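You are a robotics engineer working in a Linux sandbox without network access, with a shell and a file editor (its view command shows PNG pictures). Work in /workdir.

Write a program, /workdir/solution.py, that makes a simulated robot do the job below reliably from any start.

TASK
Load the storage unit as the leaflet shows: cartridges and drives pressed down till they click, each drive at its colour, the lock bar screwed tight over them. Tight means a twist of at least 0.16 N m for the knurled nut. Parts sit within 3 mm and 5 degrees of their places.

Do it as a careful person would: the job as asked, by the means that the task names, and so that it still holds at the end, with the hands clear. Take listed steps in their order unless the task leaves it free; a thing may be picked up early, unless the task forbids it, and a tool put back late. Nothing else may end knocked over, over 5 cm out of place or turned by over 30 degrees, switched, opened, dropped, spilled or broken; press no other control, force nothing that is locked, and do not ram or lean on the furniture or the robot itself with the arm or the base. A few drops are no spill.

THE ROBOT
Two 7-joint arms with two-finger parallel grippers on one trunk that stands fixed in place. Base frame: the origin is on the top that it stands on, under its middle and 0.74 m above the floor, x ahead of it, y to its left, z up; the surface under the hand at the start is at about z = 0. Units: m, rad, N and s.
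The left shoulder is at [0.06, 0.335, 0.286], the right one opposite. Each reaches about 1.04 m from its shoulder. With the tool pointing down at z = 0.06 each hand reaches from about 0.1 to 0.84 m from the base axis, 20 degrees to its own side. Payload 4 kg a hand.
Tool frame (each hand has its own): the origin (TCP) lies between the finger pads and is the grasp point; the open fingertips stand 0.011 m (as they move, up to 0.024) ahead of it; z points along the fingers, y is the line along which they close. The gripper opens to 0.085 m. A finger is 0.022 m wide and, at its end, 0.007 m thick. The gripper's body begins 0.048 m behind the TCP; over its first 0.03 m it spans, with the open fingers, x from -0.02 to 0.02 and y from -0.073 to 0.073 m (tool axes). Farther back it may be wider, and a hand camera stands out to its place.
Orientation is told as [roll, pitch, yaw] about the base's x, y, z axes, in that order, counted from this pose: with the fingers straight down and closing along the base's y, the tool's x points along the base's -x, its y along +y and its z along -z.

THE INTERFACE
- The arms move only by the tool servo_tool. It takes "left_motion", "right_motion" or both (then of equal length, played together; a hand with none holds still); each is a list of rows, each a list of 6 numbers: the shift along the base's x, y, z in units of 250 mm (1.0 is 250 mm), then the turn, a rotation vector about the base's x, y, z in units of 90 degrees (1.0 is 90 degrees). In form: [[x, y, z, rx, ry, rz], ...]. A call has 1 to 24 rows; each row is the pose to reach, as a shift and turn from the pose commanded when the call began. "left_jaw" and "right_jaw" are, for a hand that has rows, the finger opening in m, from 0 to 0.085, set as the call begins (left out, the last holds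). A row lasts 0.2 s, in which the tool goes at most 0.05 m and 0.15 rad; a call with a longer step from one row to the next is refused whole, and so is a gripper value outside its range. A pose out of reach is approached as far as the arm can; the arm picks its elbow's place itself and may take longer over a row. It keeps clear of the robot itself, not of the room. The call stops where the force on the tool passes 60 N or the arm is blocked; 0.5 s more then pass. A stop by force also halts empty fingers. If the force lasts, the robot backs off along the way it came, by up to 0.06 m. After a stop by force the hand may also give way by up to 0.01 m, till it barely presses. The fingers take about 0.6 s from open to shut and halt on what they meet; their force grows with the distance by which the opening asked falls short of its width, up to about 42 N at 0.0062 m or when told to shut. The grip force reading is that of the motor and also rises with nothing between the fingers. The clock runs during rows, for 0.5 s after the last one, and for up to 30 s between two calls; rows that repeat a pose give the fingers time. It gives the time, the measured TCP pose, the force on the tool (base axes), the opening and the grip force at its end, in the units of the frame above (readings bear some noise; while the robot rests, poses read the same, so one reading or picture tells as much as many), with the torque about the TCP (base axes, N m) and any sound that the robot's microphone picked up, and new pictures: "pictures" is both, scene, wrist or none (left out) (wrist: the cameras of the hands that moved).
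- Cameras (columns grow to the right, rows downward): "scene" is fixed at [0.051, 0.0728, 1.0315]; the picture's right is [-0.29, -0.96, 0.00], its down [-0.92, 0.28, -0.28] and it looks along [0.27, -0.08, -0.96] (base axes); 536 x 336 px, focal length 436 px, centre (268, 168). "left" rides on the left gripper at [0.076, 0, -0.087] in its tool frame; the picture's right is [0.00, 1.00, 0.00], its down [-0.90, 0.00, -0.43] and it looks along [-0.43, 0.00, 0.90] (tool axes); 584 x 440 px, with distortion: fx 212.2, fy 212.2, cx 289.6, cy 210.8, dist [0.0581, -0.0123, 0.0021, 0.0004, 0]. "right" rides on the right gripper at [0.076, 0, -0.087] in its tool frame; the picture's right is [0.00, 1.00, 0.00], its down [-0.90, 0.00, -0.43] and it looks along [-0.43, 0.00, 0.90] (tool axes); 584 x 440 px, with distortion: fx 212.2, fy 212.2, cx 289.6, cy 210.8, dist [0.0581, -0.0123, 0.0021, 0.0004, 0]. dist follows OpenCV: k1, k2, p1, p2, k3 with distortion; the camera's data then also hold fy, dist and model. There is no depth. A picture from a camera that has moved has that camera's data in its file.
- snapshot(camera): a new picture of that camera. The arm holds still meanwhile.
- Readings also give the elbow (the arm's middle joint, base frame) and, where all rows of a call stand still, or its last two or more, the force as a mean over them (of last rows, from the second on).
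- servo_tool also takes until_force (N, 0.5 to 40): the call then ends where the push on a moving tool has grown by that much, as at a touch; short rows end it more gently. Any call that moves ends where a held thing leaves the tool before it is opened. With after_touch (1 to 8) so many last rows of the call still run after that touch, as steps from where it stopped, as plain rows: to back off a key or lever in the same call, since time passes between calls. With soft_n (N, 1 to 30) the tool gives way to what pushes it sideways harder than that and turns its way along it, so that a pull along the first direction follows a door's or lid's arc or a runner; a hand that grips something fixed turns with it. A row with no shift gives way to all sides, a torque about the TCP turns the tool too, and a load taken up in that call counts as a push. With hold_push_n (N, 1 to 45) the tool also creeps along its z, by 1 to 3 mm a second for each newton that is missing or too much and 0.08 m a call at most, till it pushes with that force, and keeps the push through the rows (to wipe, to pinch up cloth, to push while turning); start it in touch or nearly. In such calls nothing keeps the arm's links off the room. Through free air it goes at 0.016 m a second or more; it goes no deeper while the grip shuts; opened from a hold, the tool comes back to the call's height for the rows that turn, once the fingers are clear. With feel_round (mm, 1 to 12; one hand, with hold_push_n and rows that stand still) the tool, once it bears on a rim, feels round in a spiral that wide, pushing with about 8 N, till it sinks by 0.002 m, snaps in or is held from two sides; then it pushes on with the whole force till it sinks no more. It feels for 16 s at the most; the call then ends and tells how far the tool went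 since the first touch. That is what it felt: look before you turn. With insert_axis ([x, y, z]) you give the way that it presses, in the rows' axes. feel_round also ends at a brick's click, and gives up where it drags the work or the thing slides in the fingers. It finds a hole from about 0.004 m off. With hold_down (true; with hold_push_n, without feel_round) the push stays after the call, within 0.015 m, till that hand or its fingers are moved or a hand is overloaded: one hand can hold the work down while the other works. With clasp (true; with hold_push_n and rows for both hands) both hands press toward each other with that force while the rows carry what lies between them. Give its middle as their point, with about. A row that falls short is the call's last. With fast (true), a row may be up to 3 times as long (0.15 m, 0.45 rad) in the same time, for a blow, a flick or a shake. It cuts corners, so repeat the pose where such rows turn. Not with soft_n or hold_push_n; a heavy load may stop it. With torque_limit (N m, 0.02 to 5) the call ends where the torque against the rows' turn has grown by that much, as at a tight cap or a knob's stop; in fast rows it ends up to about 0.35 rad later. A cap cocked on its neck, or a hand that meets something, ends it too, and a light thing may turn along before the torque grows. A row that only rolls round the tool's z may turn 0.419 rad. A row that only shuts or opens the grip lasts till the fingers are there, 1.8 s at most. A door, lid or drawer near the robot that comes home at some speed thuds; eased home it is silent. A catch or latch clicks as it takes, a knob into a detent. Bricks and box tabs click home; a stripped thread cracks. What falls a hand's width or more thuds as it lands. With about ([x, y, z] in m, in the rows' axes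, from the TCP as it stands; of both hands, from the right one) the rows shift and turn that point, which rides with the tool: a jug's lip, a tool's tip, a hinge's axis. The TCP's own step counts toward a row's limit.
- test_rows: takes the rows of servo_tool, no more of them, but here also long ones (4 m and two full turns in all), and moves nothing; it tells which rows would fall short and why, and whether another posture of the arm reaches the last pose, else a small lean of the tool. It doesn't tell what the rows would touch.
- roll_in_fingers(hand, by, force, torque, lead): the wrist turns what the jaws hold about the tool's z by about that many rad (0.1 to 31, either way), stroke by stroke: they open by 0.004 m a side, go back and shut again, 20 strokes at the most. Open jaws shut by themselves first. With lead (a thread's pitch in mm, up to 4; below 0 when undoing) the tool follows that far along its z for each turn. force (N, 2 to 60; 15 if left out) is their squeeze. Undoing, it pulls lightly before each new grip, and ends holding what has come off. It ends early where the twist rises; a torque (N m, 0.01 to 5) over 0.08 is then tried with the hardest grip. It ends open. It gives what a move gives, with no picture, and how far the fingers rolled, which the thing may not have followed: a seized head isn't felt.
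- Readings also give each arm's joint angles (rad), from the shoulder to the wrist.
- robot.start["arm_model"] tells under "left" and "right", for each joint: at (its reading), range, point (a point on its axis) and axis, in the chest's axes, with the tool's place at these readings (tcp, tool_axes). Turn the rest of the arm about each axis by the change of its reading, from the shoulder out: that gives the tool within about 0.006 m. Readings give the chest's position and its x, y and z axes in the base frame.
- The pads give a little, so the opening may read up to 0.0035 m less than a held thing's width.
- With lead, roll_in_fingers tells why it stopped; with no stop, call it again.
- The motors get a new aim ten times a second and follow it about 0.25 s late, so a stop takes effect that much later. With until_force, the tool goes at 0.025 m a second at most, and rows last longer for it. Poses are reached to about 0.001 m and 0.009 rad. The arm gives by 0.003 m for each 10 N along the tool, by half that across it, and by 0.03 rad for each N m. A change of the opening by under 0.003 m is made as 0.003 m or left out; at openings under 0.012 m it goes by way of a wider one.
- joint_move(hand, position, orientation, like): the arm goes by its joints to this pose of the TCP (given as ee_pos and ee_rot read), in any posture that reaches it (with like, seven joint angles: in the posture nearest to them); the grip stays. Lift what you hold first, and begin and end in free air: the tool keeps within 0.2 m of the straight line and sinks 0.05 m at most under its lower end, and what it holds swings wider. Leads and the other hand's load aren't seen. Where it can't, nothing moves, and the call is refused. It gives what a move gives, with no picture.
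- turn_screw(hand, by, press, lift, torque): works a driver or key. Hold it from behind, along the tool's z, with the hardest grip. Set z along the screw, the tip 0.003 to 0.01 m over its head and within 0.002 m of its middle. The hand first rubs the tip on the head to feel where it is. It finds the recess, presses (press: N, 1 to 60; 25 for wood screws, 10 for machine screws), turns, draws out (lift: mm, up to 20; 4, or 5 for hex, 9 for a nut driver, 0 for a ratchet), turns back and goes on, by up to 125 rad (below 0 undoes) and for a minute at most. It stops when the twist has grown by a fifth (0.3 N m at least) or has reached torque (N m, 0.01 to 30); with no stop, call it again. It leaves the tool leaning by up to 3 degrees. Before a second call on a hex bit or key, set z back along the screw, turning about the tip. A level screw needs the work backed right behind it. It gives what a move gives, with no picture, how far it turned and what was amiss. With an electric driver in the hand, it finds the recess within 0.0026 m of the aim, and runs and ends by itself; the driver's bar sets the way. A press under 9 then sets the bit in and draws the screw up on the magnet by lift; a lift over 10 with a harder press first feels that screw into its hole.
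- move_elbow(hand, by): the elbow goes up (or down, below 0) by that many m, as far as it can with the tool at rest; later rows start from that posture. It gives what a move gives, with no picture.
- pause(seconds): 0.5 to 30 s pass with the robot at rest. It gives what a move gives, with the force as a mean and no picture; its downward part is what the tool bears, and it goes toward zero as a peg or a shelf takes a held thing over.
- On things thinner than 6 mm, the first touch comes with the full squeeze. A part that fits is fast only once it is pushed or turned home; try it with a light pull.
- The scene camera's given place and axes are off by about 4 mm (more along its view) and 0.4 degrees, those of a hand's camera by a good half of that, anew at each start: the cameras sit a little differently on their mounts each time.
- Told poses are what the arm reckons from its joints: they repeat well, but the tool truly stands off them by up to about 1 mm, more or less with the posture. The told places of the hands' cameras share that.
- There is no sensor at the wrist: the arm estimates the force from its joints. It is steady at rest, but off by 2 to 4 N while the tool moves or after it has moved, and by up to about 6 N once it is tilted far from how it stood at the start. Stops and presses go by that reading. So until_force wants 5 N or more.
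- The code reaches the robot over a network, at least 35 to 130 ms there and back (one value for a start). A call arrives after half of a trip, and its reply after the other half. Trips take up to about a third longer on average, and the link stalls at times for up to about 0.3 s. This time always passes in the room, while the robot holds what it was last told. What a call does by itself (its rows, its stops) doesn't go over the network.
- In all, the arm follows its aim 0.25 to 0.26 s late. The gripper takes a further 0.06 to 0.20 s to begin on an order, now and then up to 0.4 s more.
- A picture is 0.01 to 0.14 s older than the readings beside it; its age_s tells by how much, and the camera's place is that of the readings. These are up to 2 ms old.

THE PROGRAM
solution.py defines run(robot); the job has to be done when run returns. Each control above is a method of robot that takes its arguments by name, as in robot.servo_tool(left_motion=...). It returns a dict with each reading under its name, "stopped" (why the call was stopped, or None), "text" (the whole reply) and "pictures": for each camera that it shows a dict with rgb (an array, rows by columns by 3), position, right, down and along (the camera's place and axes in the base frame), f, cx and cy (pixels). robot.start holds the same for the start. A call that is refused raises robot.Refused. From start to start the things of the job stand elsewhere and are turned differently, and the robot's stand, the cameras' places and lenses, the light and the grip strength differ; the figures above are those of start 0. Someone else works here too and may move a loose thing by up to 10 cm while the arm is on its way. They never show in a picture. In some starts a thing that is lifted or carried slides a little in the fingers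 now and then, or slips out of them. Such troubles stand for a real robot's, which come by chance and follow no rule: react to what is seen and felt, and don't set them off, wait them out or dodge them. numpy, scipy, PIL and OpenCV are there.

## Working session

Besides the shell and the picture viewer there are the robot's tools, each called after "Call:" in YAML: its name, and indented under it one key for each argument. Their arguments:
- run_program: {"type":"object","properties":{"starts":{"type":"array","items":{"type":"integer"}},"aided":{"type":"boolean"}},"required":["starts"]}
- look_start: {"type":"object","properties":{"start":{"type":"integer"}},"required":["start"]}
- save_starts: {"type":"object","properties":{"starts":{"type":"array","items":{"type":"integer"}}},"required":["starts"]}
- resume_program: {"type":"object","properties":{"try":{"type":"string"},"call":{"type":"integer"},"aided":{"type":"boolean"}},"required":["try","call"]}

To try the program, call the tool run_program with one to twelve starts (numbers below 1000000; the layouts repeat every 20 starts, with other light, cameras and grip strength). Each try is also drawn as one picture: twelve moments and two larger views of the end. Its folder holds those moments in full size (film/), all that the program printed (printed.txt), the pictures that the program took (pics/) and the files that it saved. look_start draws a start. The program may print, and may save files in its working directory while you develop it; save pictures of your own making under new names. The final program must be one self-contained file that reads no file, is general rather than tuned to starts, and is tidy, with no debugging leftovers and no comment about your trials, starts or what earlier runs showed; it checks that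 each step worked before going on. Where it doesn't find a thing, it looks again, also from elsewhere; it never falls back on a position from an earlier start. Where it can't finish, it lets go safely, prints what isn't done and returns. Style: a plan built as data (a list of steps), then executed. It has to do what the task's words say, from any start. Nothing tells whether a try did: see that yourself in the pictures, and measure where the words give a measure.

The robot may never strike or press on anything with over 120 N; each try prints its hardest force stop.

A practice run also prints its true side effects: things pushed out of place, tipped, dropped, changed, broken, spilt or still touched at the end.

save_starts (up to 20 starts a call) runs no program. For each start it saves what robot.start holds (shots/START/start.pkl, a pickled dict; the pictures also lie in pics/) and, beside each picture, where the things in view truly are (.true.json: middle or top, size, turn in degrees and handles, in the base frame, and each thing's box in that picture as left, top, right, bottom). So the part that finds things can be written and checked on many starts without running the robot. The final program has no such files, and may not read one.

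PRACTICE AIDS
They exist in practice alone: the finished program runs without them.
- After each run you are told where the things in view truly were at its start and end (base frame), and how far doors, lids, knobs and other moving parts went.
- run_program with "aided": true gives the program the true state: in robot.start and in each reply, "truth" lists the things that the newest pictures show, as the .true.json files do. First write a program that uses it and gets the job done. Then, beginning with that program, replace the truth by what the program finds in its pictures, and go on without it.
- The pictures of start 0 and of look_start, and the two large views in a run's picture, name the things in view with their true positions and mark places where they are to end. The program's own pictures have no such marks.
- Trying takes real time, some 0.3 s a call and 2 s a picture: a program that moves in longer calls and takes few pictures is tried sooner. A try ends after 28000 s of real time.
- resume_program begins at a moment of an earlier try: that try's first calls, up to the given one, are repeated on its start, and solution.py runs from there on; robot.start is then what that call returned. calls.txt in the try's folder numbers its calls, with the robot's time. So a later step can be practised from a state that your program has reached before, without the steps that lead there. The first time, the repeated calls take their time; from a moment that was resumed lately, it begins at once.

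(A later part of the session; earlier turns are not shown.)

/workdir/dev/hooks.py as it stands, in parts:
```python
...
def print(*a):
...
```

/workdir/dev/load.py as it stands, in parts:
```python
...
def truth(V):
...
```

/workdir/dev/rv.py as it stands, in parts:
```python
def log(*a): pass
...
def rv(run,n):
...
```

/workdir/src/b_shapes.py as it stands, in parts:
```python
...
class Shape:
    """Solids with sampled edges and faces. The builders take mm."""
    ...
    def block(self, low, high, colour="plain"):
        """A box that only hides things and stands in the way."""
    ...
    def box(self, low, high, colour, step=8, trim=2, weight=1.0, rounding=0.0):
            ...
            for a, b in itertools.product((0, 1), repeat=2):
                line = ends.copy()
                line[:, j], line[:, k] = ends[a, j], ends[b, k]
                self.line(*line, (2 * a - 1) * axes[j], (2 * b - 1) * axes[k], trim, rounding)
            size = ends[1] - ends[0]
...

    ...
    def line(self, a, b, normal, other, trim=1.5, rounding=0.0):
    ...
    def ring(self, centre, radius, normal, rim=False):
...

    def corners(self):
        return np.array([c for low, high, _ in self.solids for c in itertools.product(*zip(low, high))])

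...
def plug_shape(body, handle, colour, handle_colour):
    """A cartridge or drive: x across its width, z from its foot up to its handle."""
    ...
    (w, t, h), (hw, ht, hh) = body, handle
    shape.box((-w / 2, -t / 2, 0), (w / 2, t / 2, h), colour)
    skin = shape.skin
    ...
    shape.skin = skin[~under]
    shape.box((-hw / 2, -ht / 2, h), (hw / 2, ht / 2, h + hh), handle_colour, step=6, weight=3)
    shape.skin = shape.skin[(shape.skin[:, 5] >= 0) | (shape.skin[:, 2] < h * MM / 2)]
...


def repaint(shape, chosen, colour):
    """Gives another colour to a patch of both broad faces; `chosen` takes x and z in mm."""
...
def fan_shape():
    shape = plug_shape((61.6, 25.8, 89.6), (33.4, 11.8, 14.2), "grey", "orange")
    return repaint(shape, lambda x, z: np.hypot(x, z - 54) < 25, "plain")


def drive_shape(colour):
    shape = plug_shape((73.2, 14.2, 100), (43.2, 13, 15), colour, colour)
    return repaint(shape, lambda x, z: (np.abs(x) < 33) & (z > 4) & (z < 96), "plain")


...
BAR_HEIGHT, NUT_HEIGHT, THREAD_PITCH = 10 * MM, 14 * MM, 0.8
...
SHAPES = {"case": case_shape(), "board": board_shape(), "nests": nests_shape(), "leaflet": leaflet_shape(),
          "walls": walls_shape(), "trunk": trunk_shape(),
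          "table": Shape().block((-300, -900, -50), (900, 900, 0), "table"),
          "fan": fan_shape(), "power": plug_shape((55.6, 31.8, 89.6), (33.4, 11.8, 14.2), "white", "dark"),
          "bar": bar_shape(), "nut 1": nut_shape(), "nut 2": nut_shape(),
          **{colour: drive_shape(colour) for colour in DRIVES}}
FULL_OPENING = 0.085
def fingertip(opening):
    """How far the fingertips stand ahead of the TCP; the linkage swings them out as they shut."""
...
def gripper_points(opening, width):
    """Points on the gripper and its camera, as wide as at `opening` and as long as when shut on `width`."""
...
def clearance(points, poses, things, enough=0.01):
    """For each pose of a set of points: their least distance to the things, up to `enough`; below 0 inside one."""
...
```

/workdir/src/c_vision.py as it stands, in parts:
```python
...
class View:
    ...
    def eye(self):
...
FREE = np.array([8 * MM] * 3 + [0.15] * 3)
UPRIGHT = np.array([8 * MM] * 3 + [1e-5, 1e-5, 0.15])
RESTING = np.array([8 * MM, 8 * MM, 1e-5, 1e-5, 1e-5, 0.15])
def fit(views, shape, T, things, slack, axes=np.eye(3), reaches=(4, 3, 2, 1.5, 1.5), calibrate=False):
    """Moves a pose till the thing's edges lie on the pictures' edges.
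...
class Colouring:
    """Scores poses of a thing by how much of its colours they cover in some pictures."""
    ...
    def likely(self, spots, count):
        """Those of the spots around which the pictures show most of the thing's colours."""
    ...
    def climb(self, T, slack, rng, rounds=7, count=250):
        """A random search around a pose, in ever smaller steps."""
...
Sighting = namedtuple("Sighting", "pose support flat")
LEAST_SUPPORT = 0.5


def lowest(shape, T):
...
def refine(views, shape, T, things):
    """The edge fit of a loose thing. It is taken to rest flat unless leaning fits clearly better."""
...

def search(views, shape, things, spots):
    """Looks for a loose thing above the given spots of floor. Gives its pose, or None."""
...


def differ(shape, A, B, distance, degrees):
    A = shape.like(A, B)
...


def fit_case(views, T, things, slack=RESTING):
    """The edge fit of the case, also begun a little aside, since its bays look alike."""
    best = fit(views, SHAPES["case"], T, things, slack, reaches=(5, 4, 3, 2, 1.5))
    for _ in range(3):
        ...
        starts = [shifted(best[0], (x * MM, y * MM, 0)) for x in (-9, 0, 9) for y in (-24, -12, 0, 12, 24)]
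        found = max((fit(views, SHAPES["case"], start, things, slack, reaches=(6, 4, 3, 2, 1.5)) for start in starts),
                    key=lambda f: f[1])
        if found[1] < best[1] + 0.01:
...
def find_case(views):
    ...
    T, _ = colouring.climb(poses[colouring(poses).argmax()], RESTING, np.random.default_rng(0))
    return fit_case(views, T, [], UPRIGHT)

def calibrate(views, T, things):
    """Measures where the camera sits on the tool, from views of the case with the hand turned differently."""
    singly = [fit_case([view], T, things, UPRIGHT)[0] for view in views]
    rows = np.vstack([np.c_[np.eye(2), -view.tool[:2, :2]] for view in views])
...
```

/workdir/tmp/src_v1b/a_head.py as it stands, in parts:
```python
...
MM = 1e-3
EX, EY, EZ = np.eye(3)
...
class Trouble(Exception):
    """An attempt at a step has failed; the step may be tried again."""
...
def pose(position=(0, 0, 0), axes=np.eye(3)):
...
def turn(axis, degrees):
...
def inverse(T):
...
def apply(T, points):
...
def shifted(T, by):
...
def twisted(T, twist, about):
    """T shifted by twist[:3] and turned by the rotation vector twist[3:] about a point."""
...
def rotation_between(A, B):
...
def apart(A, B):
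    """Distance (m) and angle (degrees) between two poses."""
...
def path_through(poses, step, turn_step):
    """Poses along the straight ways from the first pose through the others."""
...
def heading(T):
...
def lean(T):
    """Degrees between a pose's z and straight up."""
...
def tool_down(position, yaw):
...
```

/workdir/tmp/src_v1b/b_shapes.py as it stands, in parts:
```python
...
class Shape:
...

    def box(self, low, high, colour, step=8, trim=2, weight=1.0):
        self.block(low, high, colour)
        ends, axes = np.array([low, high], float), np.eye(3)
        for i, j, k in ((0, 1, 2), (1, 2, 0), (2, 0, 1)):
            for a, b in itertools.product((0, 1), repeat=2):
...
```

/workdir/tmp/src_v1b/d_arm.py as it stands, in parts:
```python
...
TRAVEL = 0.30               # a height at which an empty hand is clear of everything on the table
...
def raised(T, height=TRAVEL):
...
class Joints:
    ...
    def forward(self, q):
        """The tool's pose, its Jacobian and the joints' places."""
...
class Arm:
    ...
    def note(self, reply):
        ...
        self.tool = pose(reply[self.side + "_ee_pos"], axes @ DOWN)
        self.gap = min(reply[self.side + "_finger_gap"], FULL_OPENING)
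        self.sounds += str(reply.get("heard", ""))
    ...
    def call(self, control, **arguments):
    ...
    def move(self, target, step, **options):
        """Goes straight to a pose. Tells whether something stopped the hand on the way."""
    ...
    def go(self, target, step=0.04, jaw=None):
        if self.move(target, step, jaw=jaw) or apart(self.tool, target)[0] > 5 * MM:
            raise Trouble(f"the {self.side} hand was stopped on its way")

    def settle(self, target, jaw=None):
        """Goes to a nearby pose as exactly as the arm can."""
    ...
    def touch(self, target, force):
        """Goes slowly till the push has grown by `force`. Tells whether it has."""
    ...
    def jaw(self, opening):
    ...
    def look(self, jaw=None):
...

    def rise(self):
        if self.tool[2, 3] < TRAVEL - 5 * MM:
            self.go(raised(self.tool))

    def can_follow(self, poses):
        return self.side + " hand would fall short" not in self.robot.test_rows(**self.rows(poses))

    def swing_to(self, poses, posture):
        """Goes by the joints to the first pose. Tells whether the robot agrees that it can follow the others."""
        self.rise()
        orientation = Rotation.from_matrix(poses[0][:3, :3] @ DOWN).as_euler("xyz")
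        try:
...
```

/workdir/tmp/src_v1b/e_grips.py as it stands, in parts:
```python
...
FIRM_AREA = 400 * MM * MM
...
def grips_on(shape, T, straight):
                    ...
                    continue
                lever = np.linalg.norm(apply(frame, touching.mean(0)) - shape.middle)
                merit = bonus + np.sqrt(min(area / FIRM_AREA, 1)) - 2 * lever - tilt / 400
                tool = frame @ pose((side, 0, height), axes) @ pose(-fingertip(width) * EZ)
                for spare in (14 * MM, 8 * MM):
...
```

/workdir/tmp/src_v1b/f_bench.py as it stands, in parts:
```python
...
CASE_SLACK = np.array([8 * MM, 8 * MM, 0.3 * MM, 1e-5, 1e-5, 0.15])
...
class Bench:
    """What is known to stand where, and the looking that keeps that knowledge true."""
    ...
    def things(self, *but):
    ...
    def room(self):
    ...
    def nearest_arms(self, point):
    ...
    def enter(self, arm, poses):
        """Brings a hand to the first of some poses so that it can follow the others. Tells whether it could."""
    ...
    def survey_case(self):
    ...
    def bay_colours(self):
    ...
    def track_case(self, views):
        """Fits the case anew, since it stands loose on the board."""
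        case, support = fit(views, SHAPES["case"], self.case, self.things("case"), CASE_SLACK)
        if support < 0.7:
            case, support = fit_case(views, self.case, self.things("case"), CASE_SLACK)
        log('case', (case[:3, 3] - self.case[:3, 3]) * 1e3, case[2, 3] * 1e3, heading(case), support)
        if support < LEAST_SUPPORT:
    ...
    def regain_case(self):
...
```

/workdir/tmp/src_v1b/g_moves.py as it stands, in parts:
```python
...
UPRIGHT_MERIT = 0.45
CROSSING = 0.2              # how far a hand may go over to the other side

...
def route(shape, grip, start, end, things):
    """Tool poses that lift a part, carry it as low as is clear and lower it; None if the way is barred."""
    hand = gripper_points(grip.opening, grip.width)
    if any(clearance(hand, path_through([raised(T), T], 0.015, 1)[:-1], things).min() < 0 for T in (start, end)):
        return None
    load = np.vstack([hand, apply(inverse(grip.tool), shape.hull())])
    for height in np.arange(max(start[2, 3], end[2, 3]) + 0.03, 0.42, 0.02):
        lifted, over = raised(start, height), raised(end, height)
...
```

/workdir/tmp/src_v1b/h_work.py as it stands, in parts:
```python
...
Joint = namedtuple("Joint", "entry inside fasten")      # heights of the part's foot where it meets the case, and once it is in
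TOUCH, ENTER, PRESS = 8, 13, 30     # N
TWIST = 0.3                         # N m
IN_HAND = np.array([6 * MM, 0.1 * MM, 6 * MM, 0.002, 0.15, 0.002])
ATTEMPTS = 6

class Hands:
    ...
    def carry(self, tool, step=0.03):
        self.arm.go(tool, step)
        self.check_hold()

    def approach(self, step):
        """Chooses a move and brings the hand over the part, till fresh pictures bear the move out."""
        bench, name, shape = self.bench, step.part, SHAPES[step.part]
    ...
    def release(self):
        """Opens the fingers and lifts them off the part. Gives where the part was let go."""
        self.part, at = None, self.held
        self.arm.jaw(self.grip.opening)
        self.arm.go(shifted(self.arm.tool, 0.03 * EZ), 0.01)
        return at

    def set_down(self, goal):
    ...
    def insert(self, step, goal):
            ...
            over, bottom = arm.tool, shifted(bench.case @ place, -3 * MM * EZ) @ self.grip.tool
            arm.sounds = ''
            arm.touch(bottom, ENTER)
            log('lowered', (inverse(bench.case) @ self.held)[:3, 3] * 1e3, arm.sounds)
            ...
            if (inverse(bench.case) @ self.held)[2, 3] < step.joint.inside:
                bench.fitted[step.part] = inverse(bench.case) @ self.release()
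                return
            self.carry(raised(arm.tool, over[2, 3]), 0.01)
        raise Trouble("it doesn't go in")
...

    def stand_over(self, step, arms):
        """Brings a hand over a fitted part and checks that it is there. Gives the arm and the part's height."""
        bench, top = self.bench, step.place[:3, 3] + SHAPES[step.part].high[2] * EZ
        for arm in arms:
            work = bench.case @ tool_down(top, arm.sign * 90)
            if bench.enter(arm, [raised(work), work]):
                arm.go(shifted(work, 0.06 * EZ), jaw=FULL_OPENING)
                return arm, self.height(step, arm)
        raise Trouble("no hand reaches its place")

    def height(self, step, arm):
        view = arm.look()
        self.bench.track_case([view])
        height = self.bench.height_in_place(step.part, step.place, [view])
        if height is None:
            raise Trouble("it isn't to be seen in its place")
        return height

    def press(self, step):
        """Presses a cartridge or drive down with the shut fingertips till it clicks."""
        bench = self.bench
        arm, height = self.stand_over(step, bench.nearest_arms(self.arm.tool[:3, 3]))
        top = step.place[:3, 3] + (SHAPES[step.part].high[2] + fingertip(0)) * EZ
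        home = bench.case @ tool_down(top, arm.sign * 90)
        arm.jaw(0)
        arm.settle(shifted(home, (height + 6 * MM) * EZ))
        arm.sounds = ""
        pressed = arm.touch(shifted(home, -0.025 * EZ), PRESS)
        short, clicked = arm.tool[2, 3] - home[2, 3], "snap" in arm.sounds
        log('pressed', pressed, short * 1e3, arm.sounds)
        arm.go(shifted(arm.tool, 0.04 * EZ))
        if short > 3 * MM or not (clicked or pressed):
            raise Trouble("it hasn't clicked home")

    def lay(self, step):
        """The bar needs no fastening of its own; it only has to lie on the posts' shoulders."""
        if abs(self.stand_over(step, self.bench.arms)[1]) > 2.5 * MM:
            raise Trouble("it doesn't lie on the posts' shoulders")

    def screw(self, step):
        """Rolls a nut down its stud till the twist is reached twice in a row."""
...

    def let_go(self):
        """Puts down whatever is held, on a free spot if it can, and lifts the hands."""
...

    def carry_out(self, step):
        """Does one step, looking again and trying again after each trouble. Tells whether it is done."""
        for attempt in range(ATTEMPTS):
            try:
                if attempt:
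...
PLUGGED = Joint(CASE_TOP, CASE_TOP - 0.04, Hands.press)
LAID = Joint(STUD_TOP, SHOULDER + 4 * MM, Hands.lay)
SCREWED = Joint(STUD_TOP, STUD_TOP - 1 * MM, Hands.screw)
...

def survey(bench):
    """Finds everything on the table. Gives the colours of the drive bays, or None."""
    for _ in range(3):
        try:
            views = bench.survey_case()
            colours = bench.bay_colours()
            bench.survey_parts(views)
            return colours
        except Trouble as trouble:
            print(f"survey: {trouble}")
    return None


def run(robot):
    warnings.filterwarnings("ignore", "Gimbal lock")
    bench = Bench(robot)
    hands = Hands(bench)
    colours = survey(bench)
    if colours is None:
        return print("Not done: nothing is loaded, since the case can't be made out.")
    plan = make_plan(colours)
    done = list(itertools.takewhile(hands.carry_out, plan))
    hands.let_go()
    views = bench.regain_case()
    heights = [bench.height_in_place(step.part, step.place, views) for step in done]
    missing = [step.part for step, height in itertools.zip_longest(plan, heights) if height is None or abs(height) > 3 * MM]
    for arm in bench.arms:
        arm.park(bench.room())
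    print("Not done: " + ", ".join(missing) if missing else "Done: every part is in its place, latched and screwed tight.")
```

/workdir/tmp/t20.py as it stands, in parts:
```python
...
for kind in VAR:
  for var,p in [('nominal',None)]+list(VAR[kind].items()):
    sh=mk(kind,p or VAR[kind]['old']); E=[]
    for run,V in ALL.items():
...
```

```bash
cd /workdir && cp tmp/src_v1b/b_shapes.py tmp/src_v1b/c_vision.py src/ && python3 - <<'E'
p='src/b_shapes.py'; s=open(p).read()
s=s.replace('''    def box(self, low, high, colour, step=8, trim=2, weight=1.0):
        self.block(low, high, colour)
        ends, axes = np.array([low, high], float), np.eye(3)
''','''    def box(self, low, high, colour, step=8, trim=2, weight=1.0, inset=0.0):
        """Rounded edges show `inset` inside the sharp ones."""
        self.block(low, high, colour)
        ends, axes = np.array([low, high], float), np.eye(3)
''')
s=s.replace("                line = ends.copy()\n                line[:, j], line[:, k] = ends[a, j], ends[b, k]\n",
"                line = ends + [[inset], [-inset]]\n                line[:, j], line[:, k] = line[a, j], line[b, k]\n")
s=s.replace('''    def corners(self):''','''    def joined(self, parts):
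        """This shape's solids and edges together with those of others, each at its own shift."""
        whole = Shape()
        for shape, shift in [(self, np.zeros(3)), *parts]:
            whole.edges = np.vstack([whole.edges, shape.edges + np.r_[shift, np.zeros(9), len(whole.solids)]])
            for low, high, colour in shape.solids:
                whole.block((low + shift) / MM, (high + shift) / MM, colour)
        return whole

    def corners(self):''')
s=s.replace("shape.box((-w / 2, -t / 2, 0), (w / 2, t / 2, h), colour)","shape.box((-w / 2, -t / 2, 0), (w / 2, t / 2, h), colour, inset=0.5)")
s=s.replace("handle_colour, step=6, weight=3)","handle_colour, step=6, weight=3, inset=0.25)")
s=s.replace('''    shape = plug_shape((61.6, 25.8, 89.6), (33.4, 11.8, 14.2), "grey", "orange")
    return repaint(shape, lambda x, z: np.hypot(x, z - 54) < 25, "plain")
''','''    shape = plug_shape((62, 26, 89), (34, 12, 15), "grey", "orange")
    for s in (1, -1):
        shape.ring((0, 13 * s, 48), 26.8, s * EY)
    return repaint(shape, lambda x, z: np.hypot(x, z - 48) < 27, "plain")
''')
s=s.replace('''    shape = plug_shape((73.2, 14.2, 100), (43.2, 13, 15), colour, colour)
    return repaint(shape, lambda x, z: (np.abs(x) < 33) & (z > 4) & (z < 96), "plain")
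''','''    """Each broad face of a caddy shows the drive's grey plate with a white label on it."""
    shape = plug_shape((73.8, 15, 101.7), (44.1, 13.6, 14.3), colour, colour)
    for s, (x, foot, top) in itertools.product((1, -1), ((33.2, 2, 92.8), (26.2, 26.2, 84.6))):
        corners = np.array([(-x, 7.4 * s, foot), (x, 7.4 * s, foot), (x, 7.4 * s, top), (-x, 7.4 * s, top)])
        for a, b in zip(corners, np.roll(corners, 1, axis=0)):
            shape.line(a, b, s * EY, s * EY, trim=3)
    return repaint(shape, lambda x, z: (np.abs(x) < 34) & (z < 93), "plain")
''')
s=s.replace('plug_shape((55.6, 31.8, 89.6), (33.4, 11.8, 14.2), "white", "dark")','plug_shape((56.4, 32, 89), (34, 11.6, 15), "white", "dark")')
open(p,'w').write(s)
s=open('tmp/t20.py').read()
s=s.replace("[('nominal',None)]+list(VAR[kind].items())","[('new',1)]").replace("sh=mk(kind,p or VAR[kind]['old'])","sh=SHAPES[kind.replace('drive','red')]")
open('tmp/t20b.py','w').write(s)
E
python3 tmp/t20b.py
cat > tmp/t21.py <<'E'
exec(open('/workdir/dev/rv.py').read())
RUNS=['010_start23','011_start20','011_start25','011_start28','011_start32']
def tr(v,key):
    t=[t for t in (v.truth['things'] if isinstance(v.truth,dict) else v.truth) if key in t['name']]
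    return t[0] if t else None
R={}
for run in RUNS:
    for n in range(16,len(glob.glob(f'runs/{run}/v*.pkl'))+1):
        v=rv(run,n); c=tr(v,'case'); b=v.bench
        if not c or abs(v.tool[1,3]-c['centre'][1])>0.11 or abs(v.tool[0,3]-c['centre'][0])>0.03: continue
        held=[(SHAPES[v.part],v.held)] if v.part else []
        start=pose((c['centre'][0]+0.0007,c['centre'][1]-0.001,0),b.case[:3,:3]); side=np.sign(v.eye[1,3]-v.tool[1,3])
        whole=SHAPES['case'].joined([(SHAPES[k],T[:3,3]) for k,T in b.fitted.items()])
        for key,sh,th,sl in (('old',SHAPES['case'],b.things('case'),8),('old1',SHAPES['case'],b.things('case'),0.5),('whole',whole,b.things('case',*b.fitted),8),('whole1',whole,b.things('case',*b.fitted),1)):
            T,sup=fit([v],sh,start,th+held,np.array([sl*MM,sl*MM,.3*MM,1e-5,1e-5,.15]))
            R.setdefault((key,min(len(b.fitted)//3,2)),[]).append([(T[0,3]-c['centre'][0])*1e3,side*(T[1,3]-c['centre'][1])*1e3,T[2,3]*1e3,heading(T),sup])
for k in sorted(R): E=np.array(R[k]); print(k,len(E),E.mean(0).round(2),E.std(0).round(2),'max',np.abs(E[:,:2]).max(0).round(1),'min sup',E[:,4].min().round(2))
E
python3 tmp/t21.py
```

```text
drive new 42 mid y, case y, z, pitch, rel foot y, true tilt, sup: [ 0.36  0.46  0.08 -0.16  0.06  0.38  0.92] [0.38 0.41 2.95 0.46 0.62 0.49 0.12] max 1.5
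fan new 15 mid y, case y, z, pitch, rel foot y, true tilt, sup: [ 0.43  0.43 -0.49 -0.26  0.24  0.33  0.85] [0.48 0.27 0.44 0.65 0.55 0.6  0.03] max 1.2
power new 10 mid y, case y, z, pitch, rel foot y, true tilt, sup: [ 0.1   0.3  -1.1  -0.5   0.26  0.3   0.86] [0.46 0.2  0.33 0.33 0.49 0.46 0.02] max 0.9
('old', 0) 45 [-0.03  0.38  0.06  0.02  0.93] [0.6  0.34 0.15 0.16 0.06] max [1.4 1.2] min sup 0.78
('old', 1) 61 [ 0.02  0.4  -0.02  0.03  0.95] [0.52 0.43 0.18 0.14 0.05] max [1.3 1.4] min sup 0.82
('old', 2) 74 [ 0.21  0.13 -0.04  0.08  0.94] [0.5  0.63 0.1  0.15 0.06] max [1.6 2.3] min sup 0.73
('old1', 0) 45 [0.02 0.31 0.05 0.04 0.93] [0.59 0.36 0.17 0.15 0.07] max [1.3 1.2] min sup 0.75
('old1', 1) 61 [ 0.08  0.35 -0.02  0.02  0.95] [0.49 0.43 0.19 0.17 0.05] max [1.2 1.3] min sup 0.82
('old1', 2) 74 [ 0.24  0.01 -0.03  0.08  0.94] [0.46 0.47 0.1  0.17 0.06] max [1.2 1. ] min sup 0.72
('whole', 0) 45 [-0.04  0.41  0.06  0.02  0.91] [0.59 0.34 0.19 0.15 0.05] max [1.4 1.2] min sup 0.76
('whole', 1) 61 [ 0.03  0.48 -0.07  0.03  0.88] [0.52 0.41 0.21 0.16 0.07] max [1.2 1.4] min sup 0.68
('whole', 2) 74 [ 0.22  0.45 -0.1   0.07  0.86] [0.53 0.36 0.15 0.17 0.06] max [1.6 1.3] min sup 0.71
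('whole1', 0) 45 [-0.03  0.39  0.05  0.02  0.91] [0.59 0.33 0.2  0.15 0.06] max [1.4 1.2] min sup 0.75
('whole1', 1) 61 [ 0.04  0.47 -0.07  0.02  0.88] [0.51 0.41 0.21 0.16 0.08] max [1.2 1.4] min sup 0.68
('whole1', 2) 74 [ 0.22  0.44 -0.11  0.08  0.86] [0.52 0.34 0.16 0.17 0.07] max [1.5 1.2] min sup 0.7
```

```bash
cd /workdir && python3 - <<'E'
def edit(p,*pairs):
    s=open(p).read()
    for a,b in pairs:
        assert s.count(a)==1,(p,a,s.count(a))
        s=s.replace(a,b)
    open(p,'w').write(s)
s=open('src/c_vision.py').read()
old=s[s.index('def search(views'):s.index('def differ(')]
edit('src/c_vision.py',(old,'''def candidates(colouring, rests, spots, count):
    """A few different poses, turned as in `rests` and standing on the spots, that cover most of a thing's colours."""
    shape, batches, chosen = colouring.shape, [], []
    for rest in rests:
        middles = colouring.likely(spots - lowest(shape, pose(-rest @ shape.middle, rest)) * EZ, count)
        for yaw in np.arange(0, 360 if abs(rest[2, 2]) < 0.99 else 1 if shape.round else 180, 15):
            batch = np.tile(pose(axes=turn(EZ, yaw) @ rest), (len(middles), 1, 1))
            batch[:, :3, 3] = middles - batch[0, :3, :3] @ shape.middle
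            batches.append(batch)
    poses = np.concatenate(batches)
    for T in poses[np.argsort(-colouring(poses))[:600]]:
        if len(chosen) < 8 and all(differ(shape, T, other, 0.015, 30) for other in chosen):
            chosen.append(T)
    return chosen


def search(views, shape, things, spots):
    """Looks for a loose thing that lies or leans on the given spots of floor. Gives its pose, or None."""
    colouring, rng, found = Colouring(views, shape, things), np.random.default_rng(0), []
    for rests, count in ((shape.rests, 150), (LEANINGS, 70)):
        for T in candidates(colouring, rests, spots, count):
            level, level_score = colouring.climb(T, RESTING, rng)
            tilted, tilted_score = colouring.climb(level, FREE * (0.7, 0.7, 0.7, 2, 2, 1), rng, rounds=9)
            for start in [level] + [tilted] * int(tilted_score > level_score + 0.01):
                sighting = refine(views, shape, start, things)
                colour = colouring(sighting.pose[None])[0]
                support = sighting.support - 0.1 * (not sighting.flat)
                if support > LEAST_SUPPORT and colour > 0.1:
                    upright = shape.round and lean(sighting.pose) < 60
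                    found.append((colour + support + 0.05 * sighting.flat + 0.1 * upright, sighting.pose))
                    if sighting.flat and support > 0.8 and colour > 0.3 and (upright or not shape.round):
                        return sighting.pose
    return max(found, key=lambda f: f[0], default=(0, None))[1]


'''),
('LEAST_SUPPORT = 0.5\n','''LEAST_SUPPORT = 0.5
LEANINGS = [turn(EX, a) for a in (15, 30, 50, 70, 110, 130, 155)] + [turn(EY, a) for a in (25, 50, 70, 110, 140)]
'''),
('def fit_case(views, T, things, slack=RESTING):','def fit_case(views, shape, T, things, slack):'),
('best = fit(views, SHAPES["case"], T, things, slack, reaches=(5, 4, 3, 2, 1.5))','best = fit(views, shape, T, things, slack, reaches=(5, 4, 3, 2, 1.5))'),
('''        found = max((fit(views, SHAPES["case"], start, things, slack, reaches=(6, 4, 3, 2, 1.5)) for start in starts),
                    key=lambda f: f[1])''','''        found = max((fit(views, shape, start, things, slack, reaches=(6, 4, 3, 2, 1.5)) for start in starts), key=lambda f: f[1])'''),
('return fit_case(views, T, [], UPRIGHT)','return fit_case(views, SHAPES["case"], T, [], UPRIGHT)'),
('fit_case([view], T, things, UPRIGHT)','fit_case([view], SHAPES["case"], T, things, UPRIGHT)'))

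edit('src/d_arm.py',
('''        self.gap = min(''','''        self.angles = np.array(reply[self.side + "_joint angles"])
        self.gap = min('''),
('''        if self.move(target, step, jaw=jaw) or apart(self.tool, target)[0] > 5 * MM:
''','''        stopped = self.move(target, step, jaw=jaw)
        distance, degrees = apart(self.tool, target)
        if stopped or distance > 5 * MM or degrees > 4:
'''),
('''    def rise(self):
        if self.tool[2, 3] < TRAVEL - 5 * MM:
            self.go(raised(self.tool))
''','''    def rise(self):
        """Lifts the hand to the travel height. If it sticks, the wrist's joints are turned off their ends."""
        for margin in (0, 0, 0.5, 0.9):
            if self.tool[2, 3] > TRAVEL - 5 * MM:
                return
            eased = np.r_[self.angles[:4], np.clip(self.angles, self.joints.low + margin, self.joints.high - margin)[4:]]
            change = rotation_between(self.joints.forward(self.angles)[0], self.joints.forward(eased)[0])
            self.move(raised(twisted(self.tool, np.r_[0, 0, 0, change], self.tool[:3, 3])), 0.04)
        if self.tool[2, 3] < TRAVEL - 0.04:
            raise Trouble(f"the {self.side} hand can't rise")
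'''))

edit('src/e_grips.py',
('''                lever = np.linalg.norm(apply(frame, touching.mean(0)) - shape.middle)
                merit = bonus + np.sqrt(min(area / FIRM_AREA, 1)) - 2 * lever - tilt / 400
''','''                lever = T[:3, :3] @ (apply(frame, touching.mean(0)) - shape.middle)
                merit = bonus + np.sqrt(min(area / FIRM_AREA, 1)) - np.linalg.norm(lever * (6, 6, 2)) - tilt / 400
'''))

edit('src/f_bench.py',
('''        """Fits the case anew, since it stands loose on the board."""
        case, support = fit(views, SHAPES["case"], self.case, self.things("case"), CASE_SLACK)
        if support < 0.7:
            case, support = fit_case(views, self.case, self.things("case"), CASE_SLACK)
''','''        """Fits the case anew, together with the parts in it, since it stands loose on the board."""
        whole = SHAPES["case"].joined([(SHAPES[name], T[:3, 3]) for name, T in self.fitted.items()])
        things = self.things("case", *self.fitted)
        case, support = fit(views, whole, self.case, things, CASE_SLACK)
        if support < 0.68:
            case, support = fit_case(views, whole, self.case, things, CASE_SLACK)
'''))

edit('src/g_moves.py',
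('CROSSING = 0.2              # how far a hand may go over to the other side','CROSSING = 0.22             # how far a hand may go over to the other side\nMOST_TURN = 160             # degrees; nearer to a half turn it is unsure which way round the hand would go'),
('''    hand = gripper_points(grip.opening, grip.width)
    if any(clearance(hand, path_through([raised(T), T], 0.015, 1)[:-1], things).min() < 0 for T in (start, end)):
        return None
''','''    hand = gripper_points(grip.opening, grip.width)
    upward = (clearance(hand, path_through([raised(T), T], 0.015, 1)[:-1], things).min(initial=0) for T in (start, end))
    if apart(start, end)[1] > MOST_TURN or min(upward) < 0:
        return None
'''))

s=open('src/h_work.py').read()
old=s[s.index('    def stand_over('):s.index('    def let_go(')]
old_run=s[s.index('def survey(bench)'):]
edit('src/h_work.py',
('''        self.arm.go(tool, step)
        self.check_hold()
''','''        try:
            self.arm.go(tool, step)
        finally:
            self.check_hold()
'''),
('''                bench.fitted[step.part] = inverse(bench.case) @ self.release()
                return
''','''                bench.fitted[step.part] = pose((*step.place[:2, 3], (inverse(bench.case) @ self.held)[2, 3]))
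                return self.release()
'''),
('''        """Opens the fingers and lifts them off the part. Gives where the part was let go."""
        self.part, at = None, self.held
''','''        """Opens the fingers and lifts them off the part."""
        self.part = None
'''),
('''        self.arm.go(shifted(self.arm.tool, 0.03 * EZ), 0.01)
        return at
''','''        self.arm.go(shifted(self.arm.tool, 0.03 * EZ), 0.01)
'''),
(old,'''    def stand_over(self, step, arms):
        """Brings the first of the arms that reaches it over a part in the case, and looks at the case from there."""
        bench, top = self.bench, step.place[:3, 3] + SHAPES[step.part].high[2] * EZ
        for arm in arms:
            work = bench.case @ tool_down(top, arm.sign * 90)
            if bench.enter(arm, [raised(work), work]):
                arm.go(shifted(work, 0.06 * EZ), jaw=FULL_OPENING)
                bench.track_case([arm.look()])
                return arm
        raise Trouble("no hand reaches its place")

    def press(self, step):
        """Presses a part down with the shut fingertips till it clicks or bears, and feels its height."""
        bench = self.bench
        arm = self.stand_over(step, bench.nearest_arms(apply(bench.case, step.place[:3, 3])))
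        above = pose((SHAPES[step.part].high[2] + fingertip(0)) * EZ) @ tool_down((0, 0, 0), arm.sign * 90)
        home = bench.case @ step.place @ above
        arm.jaw(0)
        arm.settle(shifted(bench.case @ bench.fitted[step.part] @ above, 8 * MM * EZ))
        arm.sounds = ""
        pressed = arm.touch(shifted(home, -0.025 * EZ), PRESS)
        short, clicked = arm.tool[2, 3] - home[2, 3], "snap" in arm.sounds
        log('pressed', pressed, short * 1e3, arm.sounds)
        arm.go(shifted(arm.tool, 0.04 * EZ))
        if not (pressed and abs(short) < 3 * MM and (clicked or step.joint.mute(short))):
            raise Trouble("it hasn't gone home")

    def screw(self, step):
        """Rolls a nut down its stud till the twist is reached twice in a row."""
        bench, width = self.bench, 2 * SHAPES[step.part].high[0]
        arm = self.stand_over(step, bench.arms)
        work = bench.case @ bench.fitted[step.part] @ tool_down((3 * MM + fingertip(width)) * EZ, arm.sign * 90)
        arm.settle(shifted(work, 0.018 * EZ), jaw=width + 12 * MM)
        if arm.touch(work, TOUCH):
            raise Trouble("the fingers met something")
        to_go, stops = (bench.fitted[step.part] - step.place)[2, 3] / MM * RAD_PER_MM, 0
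        while stops < 2 and (stops or to_go > 1 - 2 * RAD_PER_MM):
            by = float(np.clip(to_go + 2 * RAD_PER_MM, 2, 15))
            reply = arm.call(arm.robot.roll_in_fingers, hand=arm.side, by=by, torque=TWIST, lead=THREAD_PITCH)
            log('roll', by, reply.get("fingers rolled"), reply["stopped"], (arm.tool - work)[:3, 3] * 1e3, reply[arm.side + "_joint angles"], reply[arm.side + "_ft_torque"], arm.sounds)
            to_go -= max(reply["fingers rolled"], 1)
            stops = stops + 1 if "rose to the torque" in reply["text"] else 0
        arm.go(shifted(arm.tool, 0.03 * EZ), 0.01)
        if stops < 2 or to_go > 2 * RAD_PER_MM:
            raise Trouble("it isn't tight on the bar")

'''),
('''        if not (pressed and abs(short) < 3 * MM and (clicked or step.joint.mute(short))):
''','''        if abs(short) > 3 * MM or not (clicked or pressed):
'''),
('''TWIST = 0.3                         # N m
''','''TWIST = 0.3                         # N m
RAD_PER_MM = 2 * np.pi / THREAD_PITCH
'''),
('SHOULDER + 4 * MM, Hands.lay)','SHOULDER + 4 * MM, Hands.press)'),
('''    def carry_out(self, step):''','''    def withdraw(self):
        """Lets go and parks both hands, as far as that can be done."""
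        for action in (self.let_go, *(functools.partial(arm.park, self.bench.room()) for arm in self.bench.arms)):
            try:
                action()
            except Trouble as trouble:
                print(f"withdrawing: {trouble}")

    def carry_out(self, step):'''),
(old_run,'''def survey(bench):
    """Finds everything on the table. Gives the colours of the drive bays."""
    for _ in range(3):
        try:
            views = bench.survey_case()
            colours = bench.bay_colours()
            bench.survey_parts(views)
            return colours
        except Trouble as trouble:
            print(f"survey: {trouble}")
    raise Trouble("the case can't be made out")


def amiss(bench, steps):
    """The parts of these steps that a last look doesn't show in their places."""
    views = bench.regain_case()
    heights = [bench.height_in_place(step.part, step.place, views) for step in steps]
    return [step.part for step, height in zip(steps, heights) if height is None or abs(height) > 3 * MM]


def run(robot):
    warnings.filterwarnings("ignore", "Gimbal lock")
    hands = Hands(Bench(robot))
    undone = ["the whole job"]
    try:
        plan = make_plan(survey(hands.bench))
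        done = list(itertools.takewhile(hands.carry_out, plan))
        undone = [step.part for step in plan[len(done):]]
        hands.let_go()
        undone = amiss(hands.bench, plan[:len(done)]) + undone
    except Trouble as trouble:
        print(f"stopped: {trouble}")
    hands.withdraw()
    print("Not done: " + ", ".join(undone) if undone else "Done: every part is in its place, latched and screwed tight.")
'''))
E
python3 tmp/t15.py; grep -h "in place" runs/011_start2[058]/log.txt runs/010*/log.txt | awk '{t=$1+0} {print}' | awk '{print $1,$6,$7,$8,$9,$10,$11,$12}' | awk '{printf "%s | ", $0; if (NR%3==0) print ""}' | cut -c1-200 | tail -32
```

```text
[45, 46, 47] colour [0.715] support 0.911976911976912 (np.float64(0.001338660861693318), np.float64(0.1327170221609646)) [178, 429, 78]
   search True (np.float64(0.0013362733754818947), np.float64(0.12920744269839932)) 9.413235664367676
[48, 49, 50] colour [0.82] support 0.843978102189781 (np.float64(0.0008075417934130202), np.float64(0.4395935030650889)) [490, 163, 489]
   search True (np.float64(0.0008031281080769428), np.float64(0.4724695201089008)) 9.792160749435425
[51, 52, 53] colour [0.729] support 0.8443017656500803 (np.float64(0.0012302460374663832), np.float64(0.25097797917210013)) [409, 429, 406]
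   search True (np.float64(0.0012466557065744933), np.float64(0.2695102487446154)) 9.334107637405396
[77, 78, 79] colour [0.856] support 0.8422939068100358 (np.float64(0.0008654030115533733), np.float64(0.49966119912451645)) [490, 165, 489]
   search True (np.float64(0.0008633575806408398), np.float64(0.5118532478065312)) 9.662570238113403
[80, 81, 82] colour [0.744] support 0.8518815052041633 (np.float64(0.00115972132727639), np.float64(0.3464917007461631)) [412, 429, 409]
   search True (np.float64(0.0011503046597108198), np.float64(0.34002789742392725)) 9.105845928192139
245s power [-0.045 -0.002 14.3] 0.073 0.765  | 337s fan [-0.200 0.121 15.1] 0.308 0.942  | 381s green [-0.051 0.112 1.3] 0.085 0.885  | 
437s red [0.061 -0.046 0.452] 0.142 0.894  | 497s blue [0.049 -0.034 0.854] 0.160 0.972  | 559s yellow [0.024 -0.075 0.442] 0.130 0.986  | 
608s bar [0.123 0.083 -0.139] 0.147 0.992  | 669s nut 1 [-0.215 -0.017 4.6] 0.026 0.947 | 874s nut 1 [-0.096 -0.068 0.654] 0.035 0.987 | 
906s nut 2 [-0.145 0.078 4.4] 0.014 0.921 | 1112s nut 2 [-0.143 0.054 -0.647] 0.014 0.974 | 1135s power [-0.060 0.276 -0.820] 0.087 0.923  | 
1135s fan [0.204 0.071 -1.7] 0.207 0.941  | 1135s green [0.123 -0.150 -0.546] 0.094 0.940  | 1135s red [0.062 -0.106 -0.595] 0.075 0.934  | 
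1135s blue [0.085 -0.063 -0.601] 0.140 0.954  | 1135s yellow [0.154 0.203 -0.555] 0.137 0.930  | 1135s bar [0.334 0.280 -0.271] 0.127 0.921  | 
1135s nut 1 [-0.124 -0.031 -0.741] 0.030 0.924 | 1135s nut 2 [-0.028 -0.091 -0.737] 0.063 0.962 | 293s power [-0.011 0.140 14.3] 0.094 0.843  | 
389s fan [-0.144 -0.036 15.8] 0.137 0.716  | 451s green [0.194 -0.065 0.666] 0.136 0.826  | 515s red [0.163 -0.072 2.3] 0.087 0.841  | 
564s blue [-0.000 0.112 8.8] 0.123 0.237  | 943s blue [-0.007 0.101 -2.8] 0.654 0.252  | 1132s blue [0.077 0.001 1.5] 0.128 0.736  | 
1194s yellow [0.144 -0.040 0.912] 0.156 0.873  | 1254s bar [-0.299 0.089 2.7] 0.131 0.960  | 1279s bar [-0.422 -0.063 -0.602] 0.230 0.879  | 
1288s bar [-0.273 0.444 0.528] 0.190 0.985  | 1346s nut 1 [0.019 0.008 4.1] 0.022 0.844 | 1554s nut 1 [0.039 0.028 -1.4] 0.015 0.870 | 
1596s nut 2 [0.057 0.000 4.8] 0.006 0.727 | 1810s nut 2 [0.062 -0.055 0.053] 0.007 0.844 | 1834s power [-0.022 -0.010 -0.802] 0.015 0.859  | 
1834s fan [0.093 0.001 -0.873] 0.353 0.864  | 1834s green [0.136 -0.001 0.411] 0.146 0.772  | 1834s red [0.060 0.048 1.3] 0.187 0.769  | 
1834s blue [0.051 -0.116 -0.588] 0.187 0.796  | 1834s yellow [-0.072 0.016 0.370] 0.201 0.779  | 1834s bar [-0.356 -0.334 -0.536] 0.144 0.908  | 
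1834s nut 1 [0.048 0.140 -0.779] 0.046 0.803 | 1834s nut 2 [0.054 -0.345 -0.681] 0.045 0.856 | 266s power [0.013 0.031 13.9] 0.122 0.863  | 
370s fan [-0.070 0.026 10.7] 0.039 0.912  | 414s green [0.081 -0.084 1.1] 0.128 0.917  | 468s red [0.137 -0.087 1.3] 0.127 0.958  | 
522s blue [0.005 -0.072 1.4] 0.043 0.889  | 570s yellow [0.088 -0.087 0.578] 0.179 0.965  | 623s bar [-0.143 0.123 0.035] 0.115 0.992  | 
667s nut 1 [-0.048 -0.005 8.9] 0.009 0.185 | 731s nut 1 [-0.021 0.130 -1.3] 0.022 0.707 | 831s nut 1 [-0.019 0.030 1.9] 0.027 0.857 | 
839s nut 1 [0.035 -0.024 2.9] 0.015 0.961 | 978s nut 1 [-0.029 0.037 -1.0] 0.013 0.921 | 1028s nut 2 [0.001 0.042 4.5] 0.005 0.842 | 
1231s nut 2 [0.066 0.019 -0.325] 0.012 0.855 | 1255s power [-0.036 0.261 -1.1] 0.085 0.921  | 1255s fan [0.145 0.001 -1.4] 0.140 0.960  | 
1255s green [0.012 -0.026 -0.210] 0.053 0.792  | 1255s red [0.006 -0.072 0.758] 0.235 0.821  | 1255s blue [0.052 -0.081 0.462] 0.127 0.905  | 
1255s yellow [0.053 0.083 0.178] 0.089 0.906  | 1255s bar [-0.138 -0.126 -0.432] 0.213 0.908  | 1255s nut 1 [-0.062 0.038 -0.809] 0.027 0.874 | 
1255s nut 2 [-0.065 -0.047 -0.760] 0.052 0.922 | 225s power [-0.008 0.111 18.9] 0.069 0.860  | 297s fan [0.085 0.021 14.4] 0.176 0.820  | 
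343s green [-0.004 0.024 1.5] 0.100 0.959  | 388s red [0.028 0.020 1.3] 0.221 0.959  | 434s blue [0.110 0.005 1.4] 0.184 0.905  | 
491s yellow [0.097 -0.087 1.2] 0.214 0.866  | 535s bar [0.219 0.113 0.355] 0.152 0.992  | 572s nut 1 [-0.025 0.035 3.7] 0.017 0.947 | 
775s nut 1 [-0.073 -0.044 0.548] 0.033 0.895 | 846s nut 2 [0.048 0.102 4.5] 0.022 0.842 | 1053s nut 2 [0.013 0.063 -0.558] 0.005 0.855 | 
1081s power [-0.019 -0.001 -0.980] 0.052 0.932  | 1081s fan [0.092 -0.209 -1.3] 0.057 0.916  | 1081s green [0.070 -0.159 0.403] 0.110 0.937  | 
1081s red [0.021 0.099 1.1] 0.192 0.874  | 1081s blue [0.033 -0.128 0.528] 0.135 0.875  | 1081s yellow [-0.112 -0.001 0.546] 0.089 0.916  | 
1081s bar [0.389 0.066 -0.469] 0.167 0.938  | 1081s nut 1 [0.258 0.116 -0.535] 0.017 0.948 | 1081s nut 2 [0.138 -0.040 -0.532] 0.027 0.885 | 
```

```bash
cd /workdir && cat > tmp/ed.py <<'E'
def edit(p,*pairs):
    s=open(p).read()
    for a,b in pairs:
        assert s.count(a)==1,(p,a,s.count(a))
        s=s.replace(a,b)
    open(p,'w').write(s)
def between(p,a,b):
    s=open(p).read(); i=s.index(a); return s[i:s.index(b,i)] if b else s[i:]
E
python3 - <<'E'
exec(open('/workdir/tmp/ed.py').read())
p='src/h_work.py'
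edit(p,(between(p,'    def press(','    def screw('),'''    def press(self, step, forces=PRESSES):
        """Presses a part down with the shut fingertips, harder if it hasn't clicked, and feels its height."""
        bench = self.bench
        arm = self.stand_over(step, bench.nearest_arms(apply(bench.case, step.place[:3, 3])))
        above = tool_down((SHAPES[step.part].high[2] + fingertip(0)) * EZ, arm.sign * 90)
        home = bench.case @ step.place @ above
        arm.jaw(0)
        arm.settle(shifted(bench.case @ bench.fitted[step.part] @ above, 8 * MM * EZ))
        for force in forces:
            arm.touch(shifted(home, -0.025 * EZ), force)
            short = arm.tool[2, 3] - home[2, 3]
            log('pressed', force, short * 1e3, [a.sounds for a in bench.arms])
            arm.go(shifted(arm.tool, 0.02 * EZ))
            if short < 3 * MM and any("snap" in each.sounds for each in bench.arms):
                break
        if abs(short) > 3 * MM:
            raise Trouble("it hasn't gone home")

    def seat(self, step):
        """Makes sure that the bar lies on the posts' shoulders."""
        self.press(step, [ENTER])

'''),
('TOUCH, ENTER, PRESS = 8, 13, 30     # N\nTWIST = 0.3                         # N m','TOUCH, ENTER, PRESSES = 8, 13, (30, 40)     # N\nTWIST = 0.3                                 # N m'),
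('SHOULDER + 4 * MM, Hands.press)','SHOULDER + 4 * MM, Hands.seat)'),
("            arm.sounds = ''\n",""),
('''        for attempt in range(ATTEMPTS):
''','''        for arm in self.bench.arms:
            arm.sounds = ""
        for attempt in range(ATTEMPTS):
'''))
E
(python3 tmp/t3.py > tmp/o1 2>&1 & python3 tmp/t13.py > tmp/o2 2>&1; wait); cat tmp/o1 | cut -c1-220; grep -E "bar|NONE|to \[" tmp/o2 | cut -c1-260
```

```text
20 | gre 1.3 0d 0.89 | red 1.5 1d 0.96 | blu 1.2 0d 0.88 | yel 1.2 1d 0.91 | fan 0.5 0d 0.94 | pow 0.1 0d 0.89 | bar 1.2 0d 0.90 | nut 0.6 0d 0.97 | nut 1.0 0d 0.97 17s
21 | gre 1.1 0d 0.86 | red 0.8 0d 0.93 | blu 1.3 0d 0.87 | yel 0.8 0d 0.90 | fan 0.2 0d 0.93 | pow 0.4 0d 0.91 | bar 0.6 0d 0.89 | nut 0.9 0d 0.97 | nut 0.8 0d 0.97 18s
22 | gre 0.7 0d 0.85 | red 0.4 0d 0.97 | blu 0.7 0d 0.86 | yel 0.4 0d 0.88 | fan 0.2 0d 0.90 | pow 0.7 0d 0.95 | bar 0.1 0d 0.92 | nut 0.7 0d 0.98 | nut 0.4 0d 0.99 22s
23 | gre 1.2 1d 0.84 | red 1.6 1d 0.98 | blu 2.1 0d 0.94 | yel 1.4 0d 0.91 | fan 0.1 2d 0.94 | pow 0.4 0d 0.95 | bar 0.9 0d 0.88 | nut 1.5 0d 0.80 | nut 2.0 0d 0.76 30s
25 | gre 0.5 0d 0.76 | red 0.8 0d 0.84 | blu 0.4 0d 0.78 | yel 0.5 0d 0.79 | fan 0.3 0d 0.85 | pow 0.5 0d 0.95 | bar 0.2 0d 0.88 | nut 2.3 0d 0.83 | nut 0.2 0d 0.97 36s
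26 | gre 1.3 1d 0.95 | red 1.7 1d 0.98 | blu 0.7 1d 0.97 | yel 1.4 1d 0.94 | fan 1.0 0d 0.88 | pow 0.1 0d 0.90 | bar 0.2 0d 0.89 | nut 1.2 0d 0.97 | nut 3.4 29d 0.89 L 20s
28 | gre 0.5 0d 0.90 | red 1.2 0d 0.95 | blu 0.3 0d 0.94 | yel 0.9 0d 0.95 | fan 1.2 0d 0.87 | pow 1.1 0d 0.94 | bar 0.1 0d 0.90 | nut 1.1 0d 0.82 | nut 0.7 0d 0.99 15s
32 | gre 2.5 1d 0.89 | red 2.3 0d 0.94 | blu 2.2 0d 0.94 | yel 2.1 0d 0.93 | fan 0.4 0d 0.87 | pow 0.1 0d 0.93 | bar 0.3 0d 0.89 | nut 1.6 0d 0.87 | nut 4.0 0d 0.56 22s
33 | gre 0.5 0d 0.84 | red 0.9 0d 0.96 | blu 0.7 0d 0.92 | yel 0.6 0d 0.96 | fan 0.2 0d 0.93 | pow 0.1 1d 0.96 | bar 0.6 0d 0.90 | nut 0.4 0d 0.97 | nut 0.4 0d 0.97 21s
34 | gre 0.2 0d 0.80 | red 1.1 0d 0.94 | blu 0.4 1d 0.91 | yel 0.8 1d 0.88 | fan 0.4 0d 0.90 | pow 0.2 0d 0.96 | bar 0.3 0d 0.88 | nut 1.4 0d 0.97 | nut 0.5 0d 0.89 32s
35 | gre 0.8 0d 0.89 | red 0.9 0d 0.97 | blu 0.7 0d 0.93 | yel 0.8 0d 0.95 | fan 0.5 0d 0.72 | pow 0.4 0d 0.86 | bar 1.4 13d 0.95 L | nut 0.2 0d 0.98 | nut 4.0 0d 0.74 58s
36 | gre 1.4 0d 0.91 | red 2.0 0d 0.95 | blu 1.1 0d 0.97 | yel 1.6 1d 0.94 | fan 1.2 0d 0.87 | pow 0.2 0d 0.90 | bar 0.7 0d 0.83 | nut 1.3 0d 0.87 | nut 0.6 0d 1.00 16s
20 power | r n1 (1, -45) m2.18 tilt45/45 yaw-83/-90 h0.09 1.5s to [ 100. -380.] lean0 | r n1 (1, 0) m2.23 tilt0/0 yaw-90/-90 h0.24 0.5s
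20 fan | r n1 (5, -60) m1.40 tilt30/60 yaw-105/-90 h0.15 1.3s to [ 100. -380.] lean0 | r n1 (1, 0) m2.23 tilt0/0 yaw-90/-90 h0.26 0.5s
20 bar | r n1 (1, 45) m1.63 tilt45/45 yaw-90/-90 h0.21 1.0s
21 power | r n1 (1, -60) m2.20 tilt30/60 yaw-109/-90 h0.11 1.4s to [ 100. -380.] lean0 | r n1 (1, 0) m2.23 tilt0/0 yaw-90/-90 h0.24 0.5s
21 fan | r n1 (1, -60) m1.64 tilt30/60 yaw-112/-90 h0.13 1.3s to [ 100. -380.] lean0 | r n1 (1, 0) m2.23 tilt0/0 yaw-90/-90 h0.26 0.5s
21 bar | r n1 (1, 45) m1.63 tilt45/45 yaw-90/-90 h0.21 0.9s
22 power | r n1 (1, -45) m2.18 tilt45/45 yaw-108/-90 h0.09 1.2s to [ 100. -380.] lean0 | r n1 (1, 0) m2.23 tilt0/0 yaw-90/-90 h0.24 0.4s
22 fan | r n1 (0, 90) m2.38 tilt0/0 yaw-144/-90 h0.12 1.2s to [ 120. -432.] lean90 | r n2 (1, -45) m2.26 tilt45/45 yaw90/30 h0.09 1.2s to [ 120. -380.] lean0 | r n1 (0, 0) m2.23 tilt0/0 yaw-150/-90 h0.26 0.5s
22 bar | r n1 (1, 45) m1.63 tilt45/45 yaw-90/-90 h0.21 0.7s
23 bar | r n1 (1, 0) m1.83 tilt0/0 yaw-90/-90 h0.19 0.1s
25 power | r n1 (1, -60) m2.24 tilt30/60 yaw100/30 h0.10 1.4s to [ 100. -380.] lean0 | r n1 (0, 0) m2.23 tilt0/0 yaw-150/-90 h0.24 0.3s
25 fan | r n1 (5, -60) m1.37 tilt30/60 yaw-106/-90 h0.15 1.3s to [ 100. -380.] lean0 | r n1 (1, 0) m2.23 tilt0/0 yaw-90/-90 h0.26 0.4s
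25 bar | r n1 (1, 45) m1.63 tilt45/45 yaw-90/-90 h0.21 0.7s
26 power | r n2 (1, -60) m2.25 tilt30/60 yaw5/30 h0.10 1.3s to [  60. -380.] lean0 | r n1 (0, 0) m2.23 tilt0/0 yaw-150/-90 h0.24 0.4s
26 fan | r n1 (0, 105) m2.27 tilt15/15 yaw-43/-90 h0.12 1.1s to [ 100. -432.] lean90 | r n1 (1, -45) m2.26 tilt45/45 yaw90/-120 h0.11 1.1s to [ 100. -380.] lean0 | r n1 (1, 0) m2.23 tilt0/0 yaw-120/-90 h0.26 0.4s
26 bar | r n1 (1, 45) m1.63 tilt45/45 yaw-90/-90 h0.21 0.7s
28 power | r n1 (1, -60) m2.18 tilt30/60 yaw-145/-90 h0.11 1.2s to [ 100. -380.] lean0 | r n1 (1, 0) m2.23 tilt0/0 yaw-90/-90 h0.24 0.4s
28 fan | r n1 (1, -90) m2.14 tilt0/0 yaw-130/-90 h0.14 1.2s to [ 100. -328.] lean90 | r n6 (1, -60) m2.25 tilt30/60 yaw-90/-90 h0.10 1.5s to [ 120. -300.] lean0 | r n1 (1, 0) m2.23 tilt0/0 yaw-90/-90 h0.26 0.4s
28 bar | r n1 (1, 45) m1.63 tilt45/45 yaw-90/-90 h0.21 0.7s
32 power | r n1 (1, -60) m2.12 tilt30/60 yaw6/60 h0.10 1.4s to [  60. -380.] lean0 | r n1 (0, 0) m2.23 tilt0/0 yaw-120/-90 h0.24 0.5s
32 fan | r n1 (1, -60) m1.97 tilt30/60 yaw100/60 h0.10 1.2s to [ 120. -380.] lean0 | r n1 (0, 0) m2.23 tilt0/0 yaw-120/-90 h0.26 0.5s
32 bar | l n1 (0, 0) m1.83 tilt0/0 yaw90/90 h0.19 0.1s
33 fan | l n1 (5, -60) m1.40 tilt30/60 yaw74/30 h0.21 1.3s to [120. -80.] lean0 | l n1 (1, 0) m2.23 tilt0/0 yaw30/90 h0.26 0.4s
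33 bar | r n1 (1, 45) m1.63 tilt45/45 yaw-90/-90 h0.21 0.7s
34 power | r n1 (1, -45) m2.18 tilt45/45 yaw-73/-90 h0.09 1.3s to [ 100. -380.] lean0 | r n1 (1, 0) m2.23 tilt0/0 yaw-90/-90 h0.24 0.4s
34 bar | r n1 (1, 45) m1.63 tilt45/45 yaw-90/-90 h0.21 0.8s
35 power | r n1 (1, -60) m2.12 tilt30/60 yaw-4/30 h0.10 1.4s to [  40. -380.] lean0 | r n1 (0, 0) m2.23 tilt0/0 yaw-150/-90 h0.24 0.4s
35 bar | r n1 (1, 30) m1.64 tilt30/30 yaw-90/-90 h0.19 0.8s
36 fan | r n1 (1, -105) m2.16 tilt15/15 yaw-127/-90 h0.12 1.3s to [ 100. -328.] lean90 | r n6 (1, -60) m2.25 tilt30/60 yaw-90/-90 h0.10 1.4s to [ 120. -300.] lean0 | r n1 (1, 0) m2.23 tilt0/0 yaw-90/-90 h0.26 0.4s
36 bar | r n1 (1, 45) m1.63 tilt45/45 yaw-90/-90 h0.21 1.0s
```

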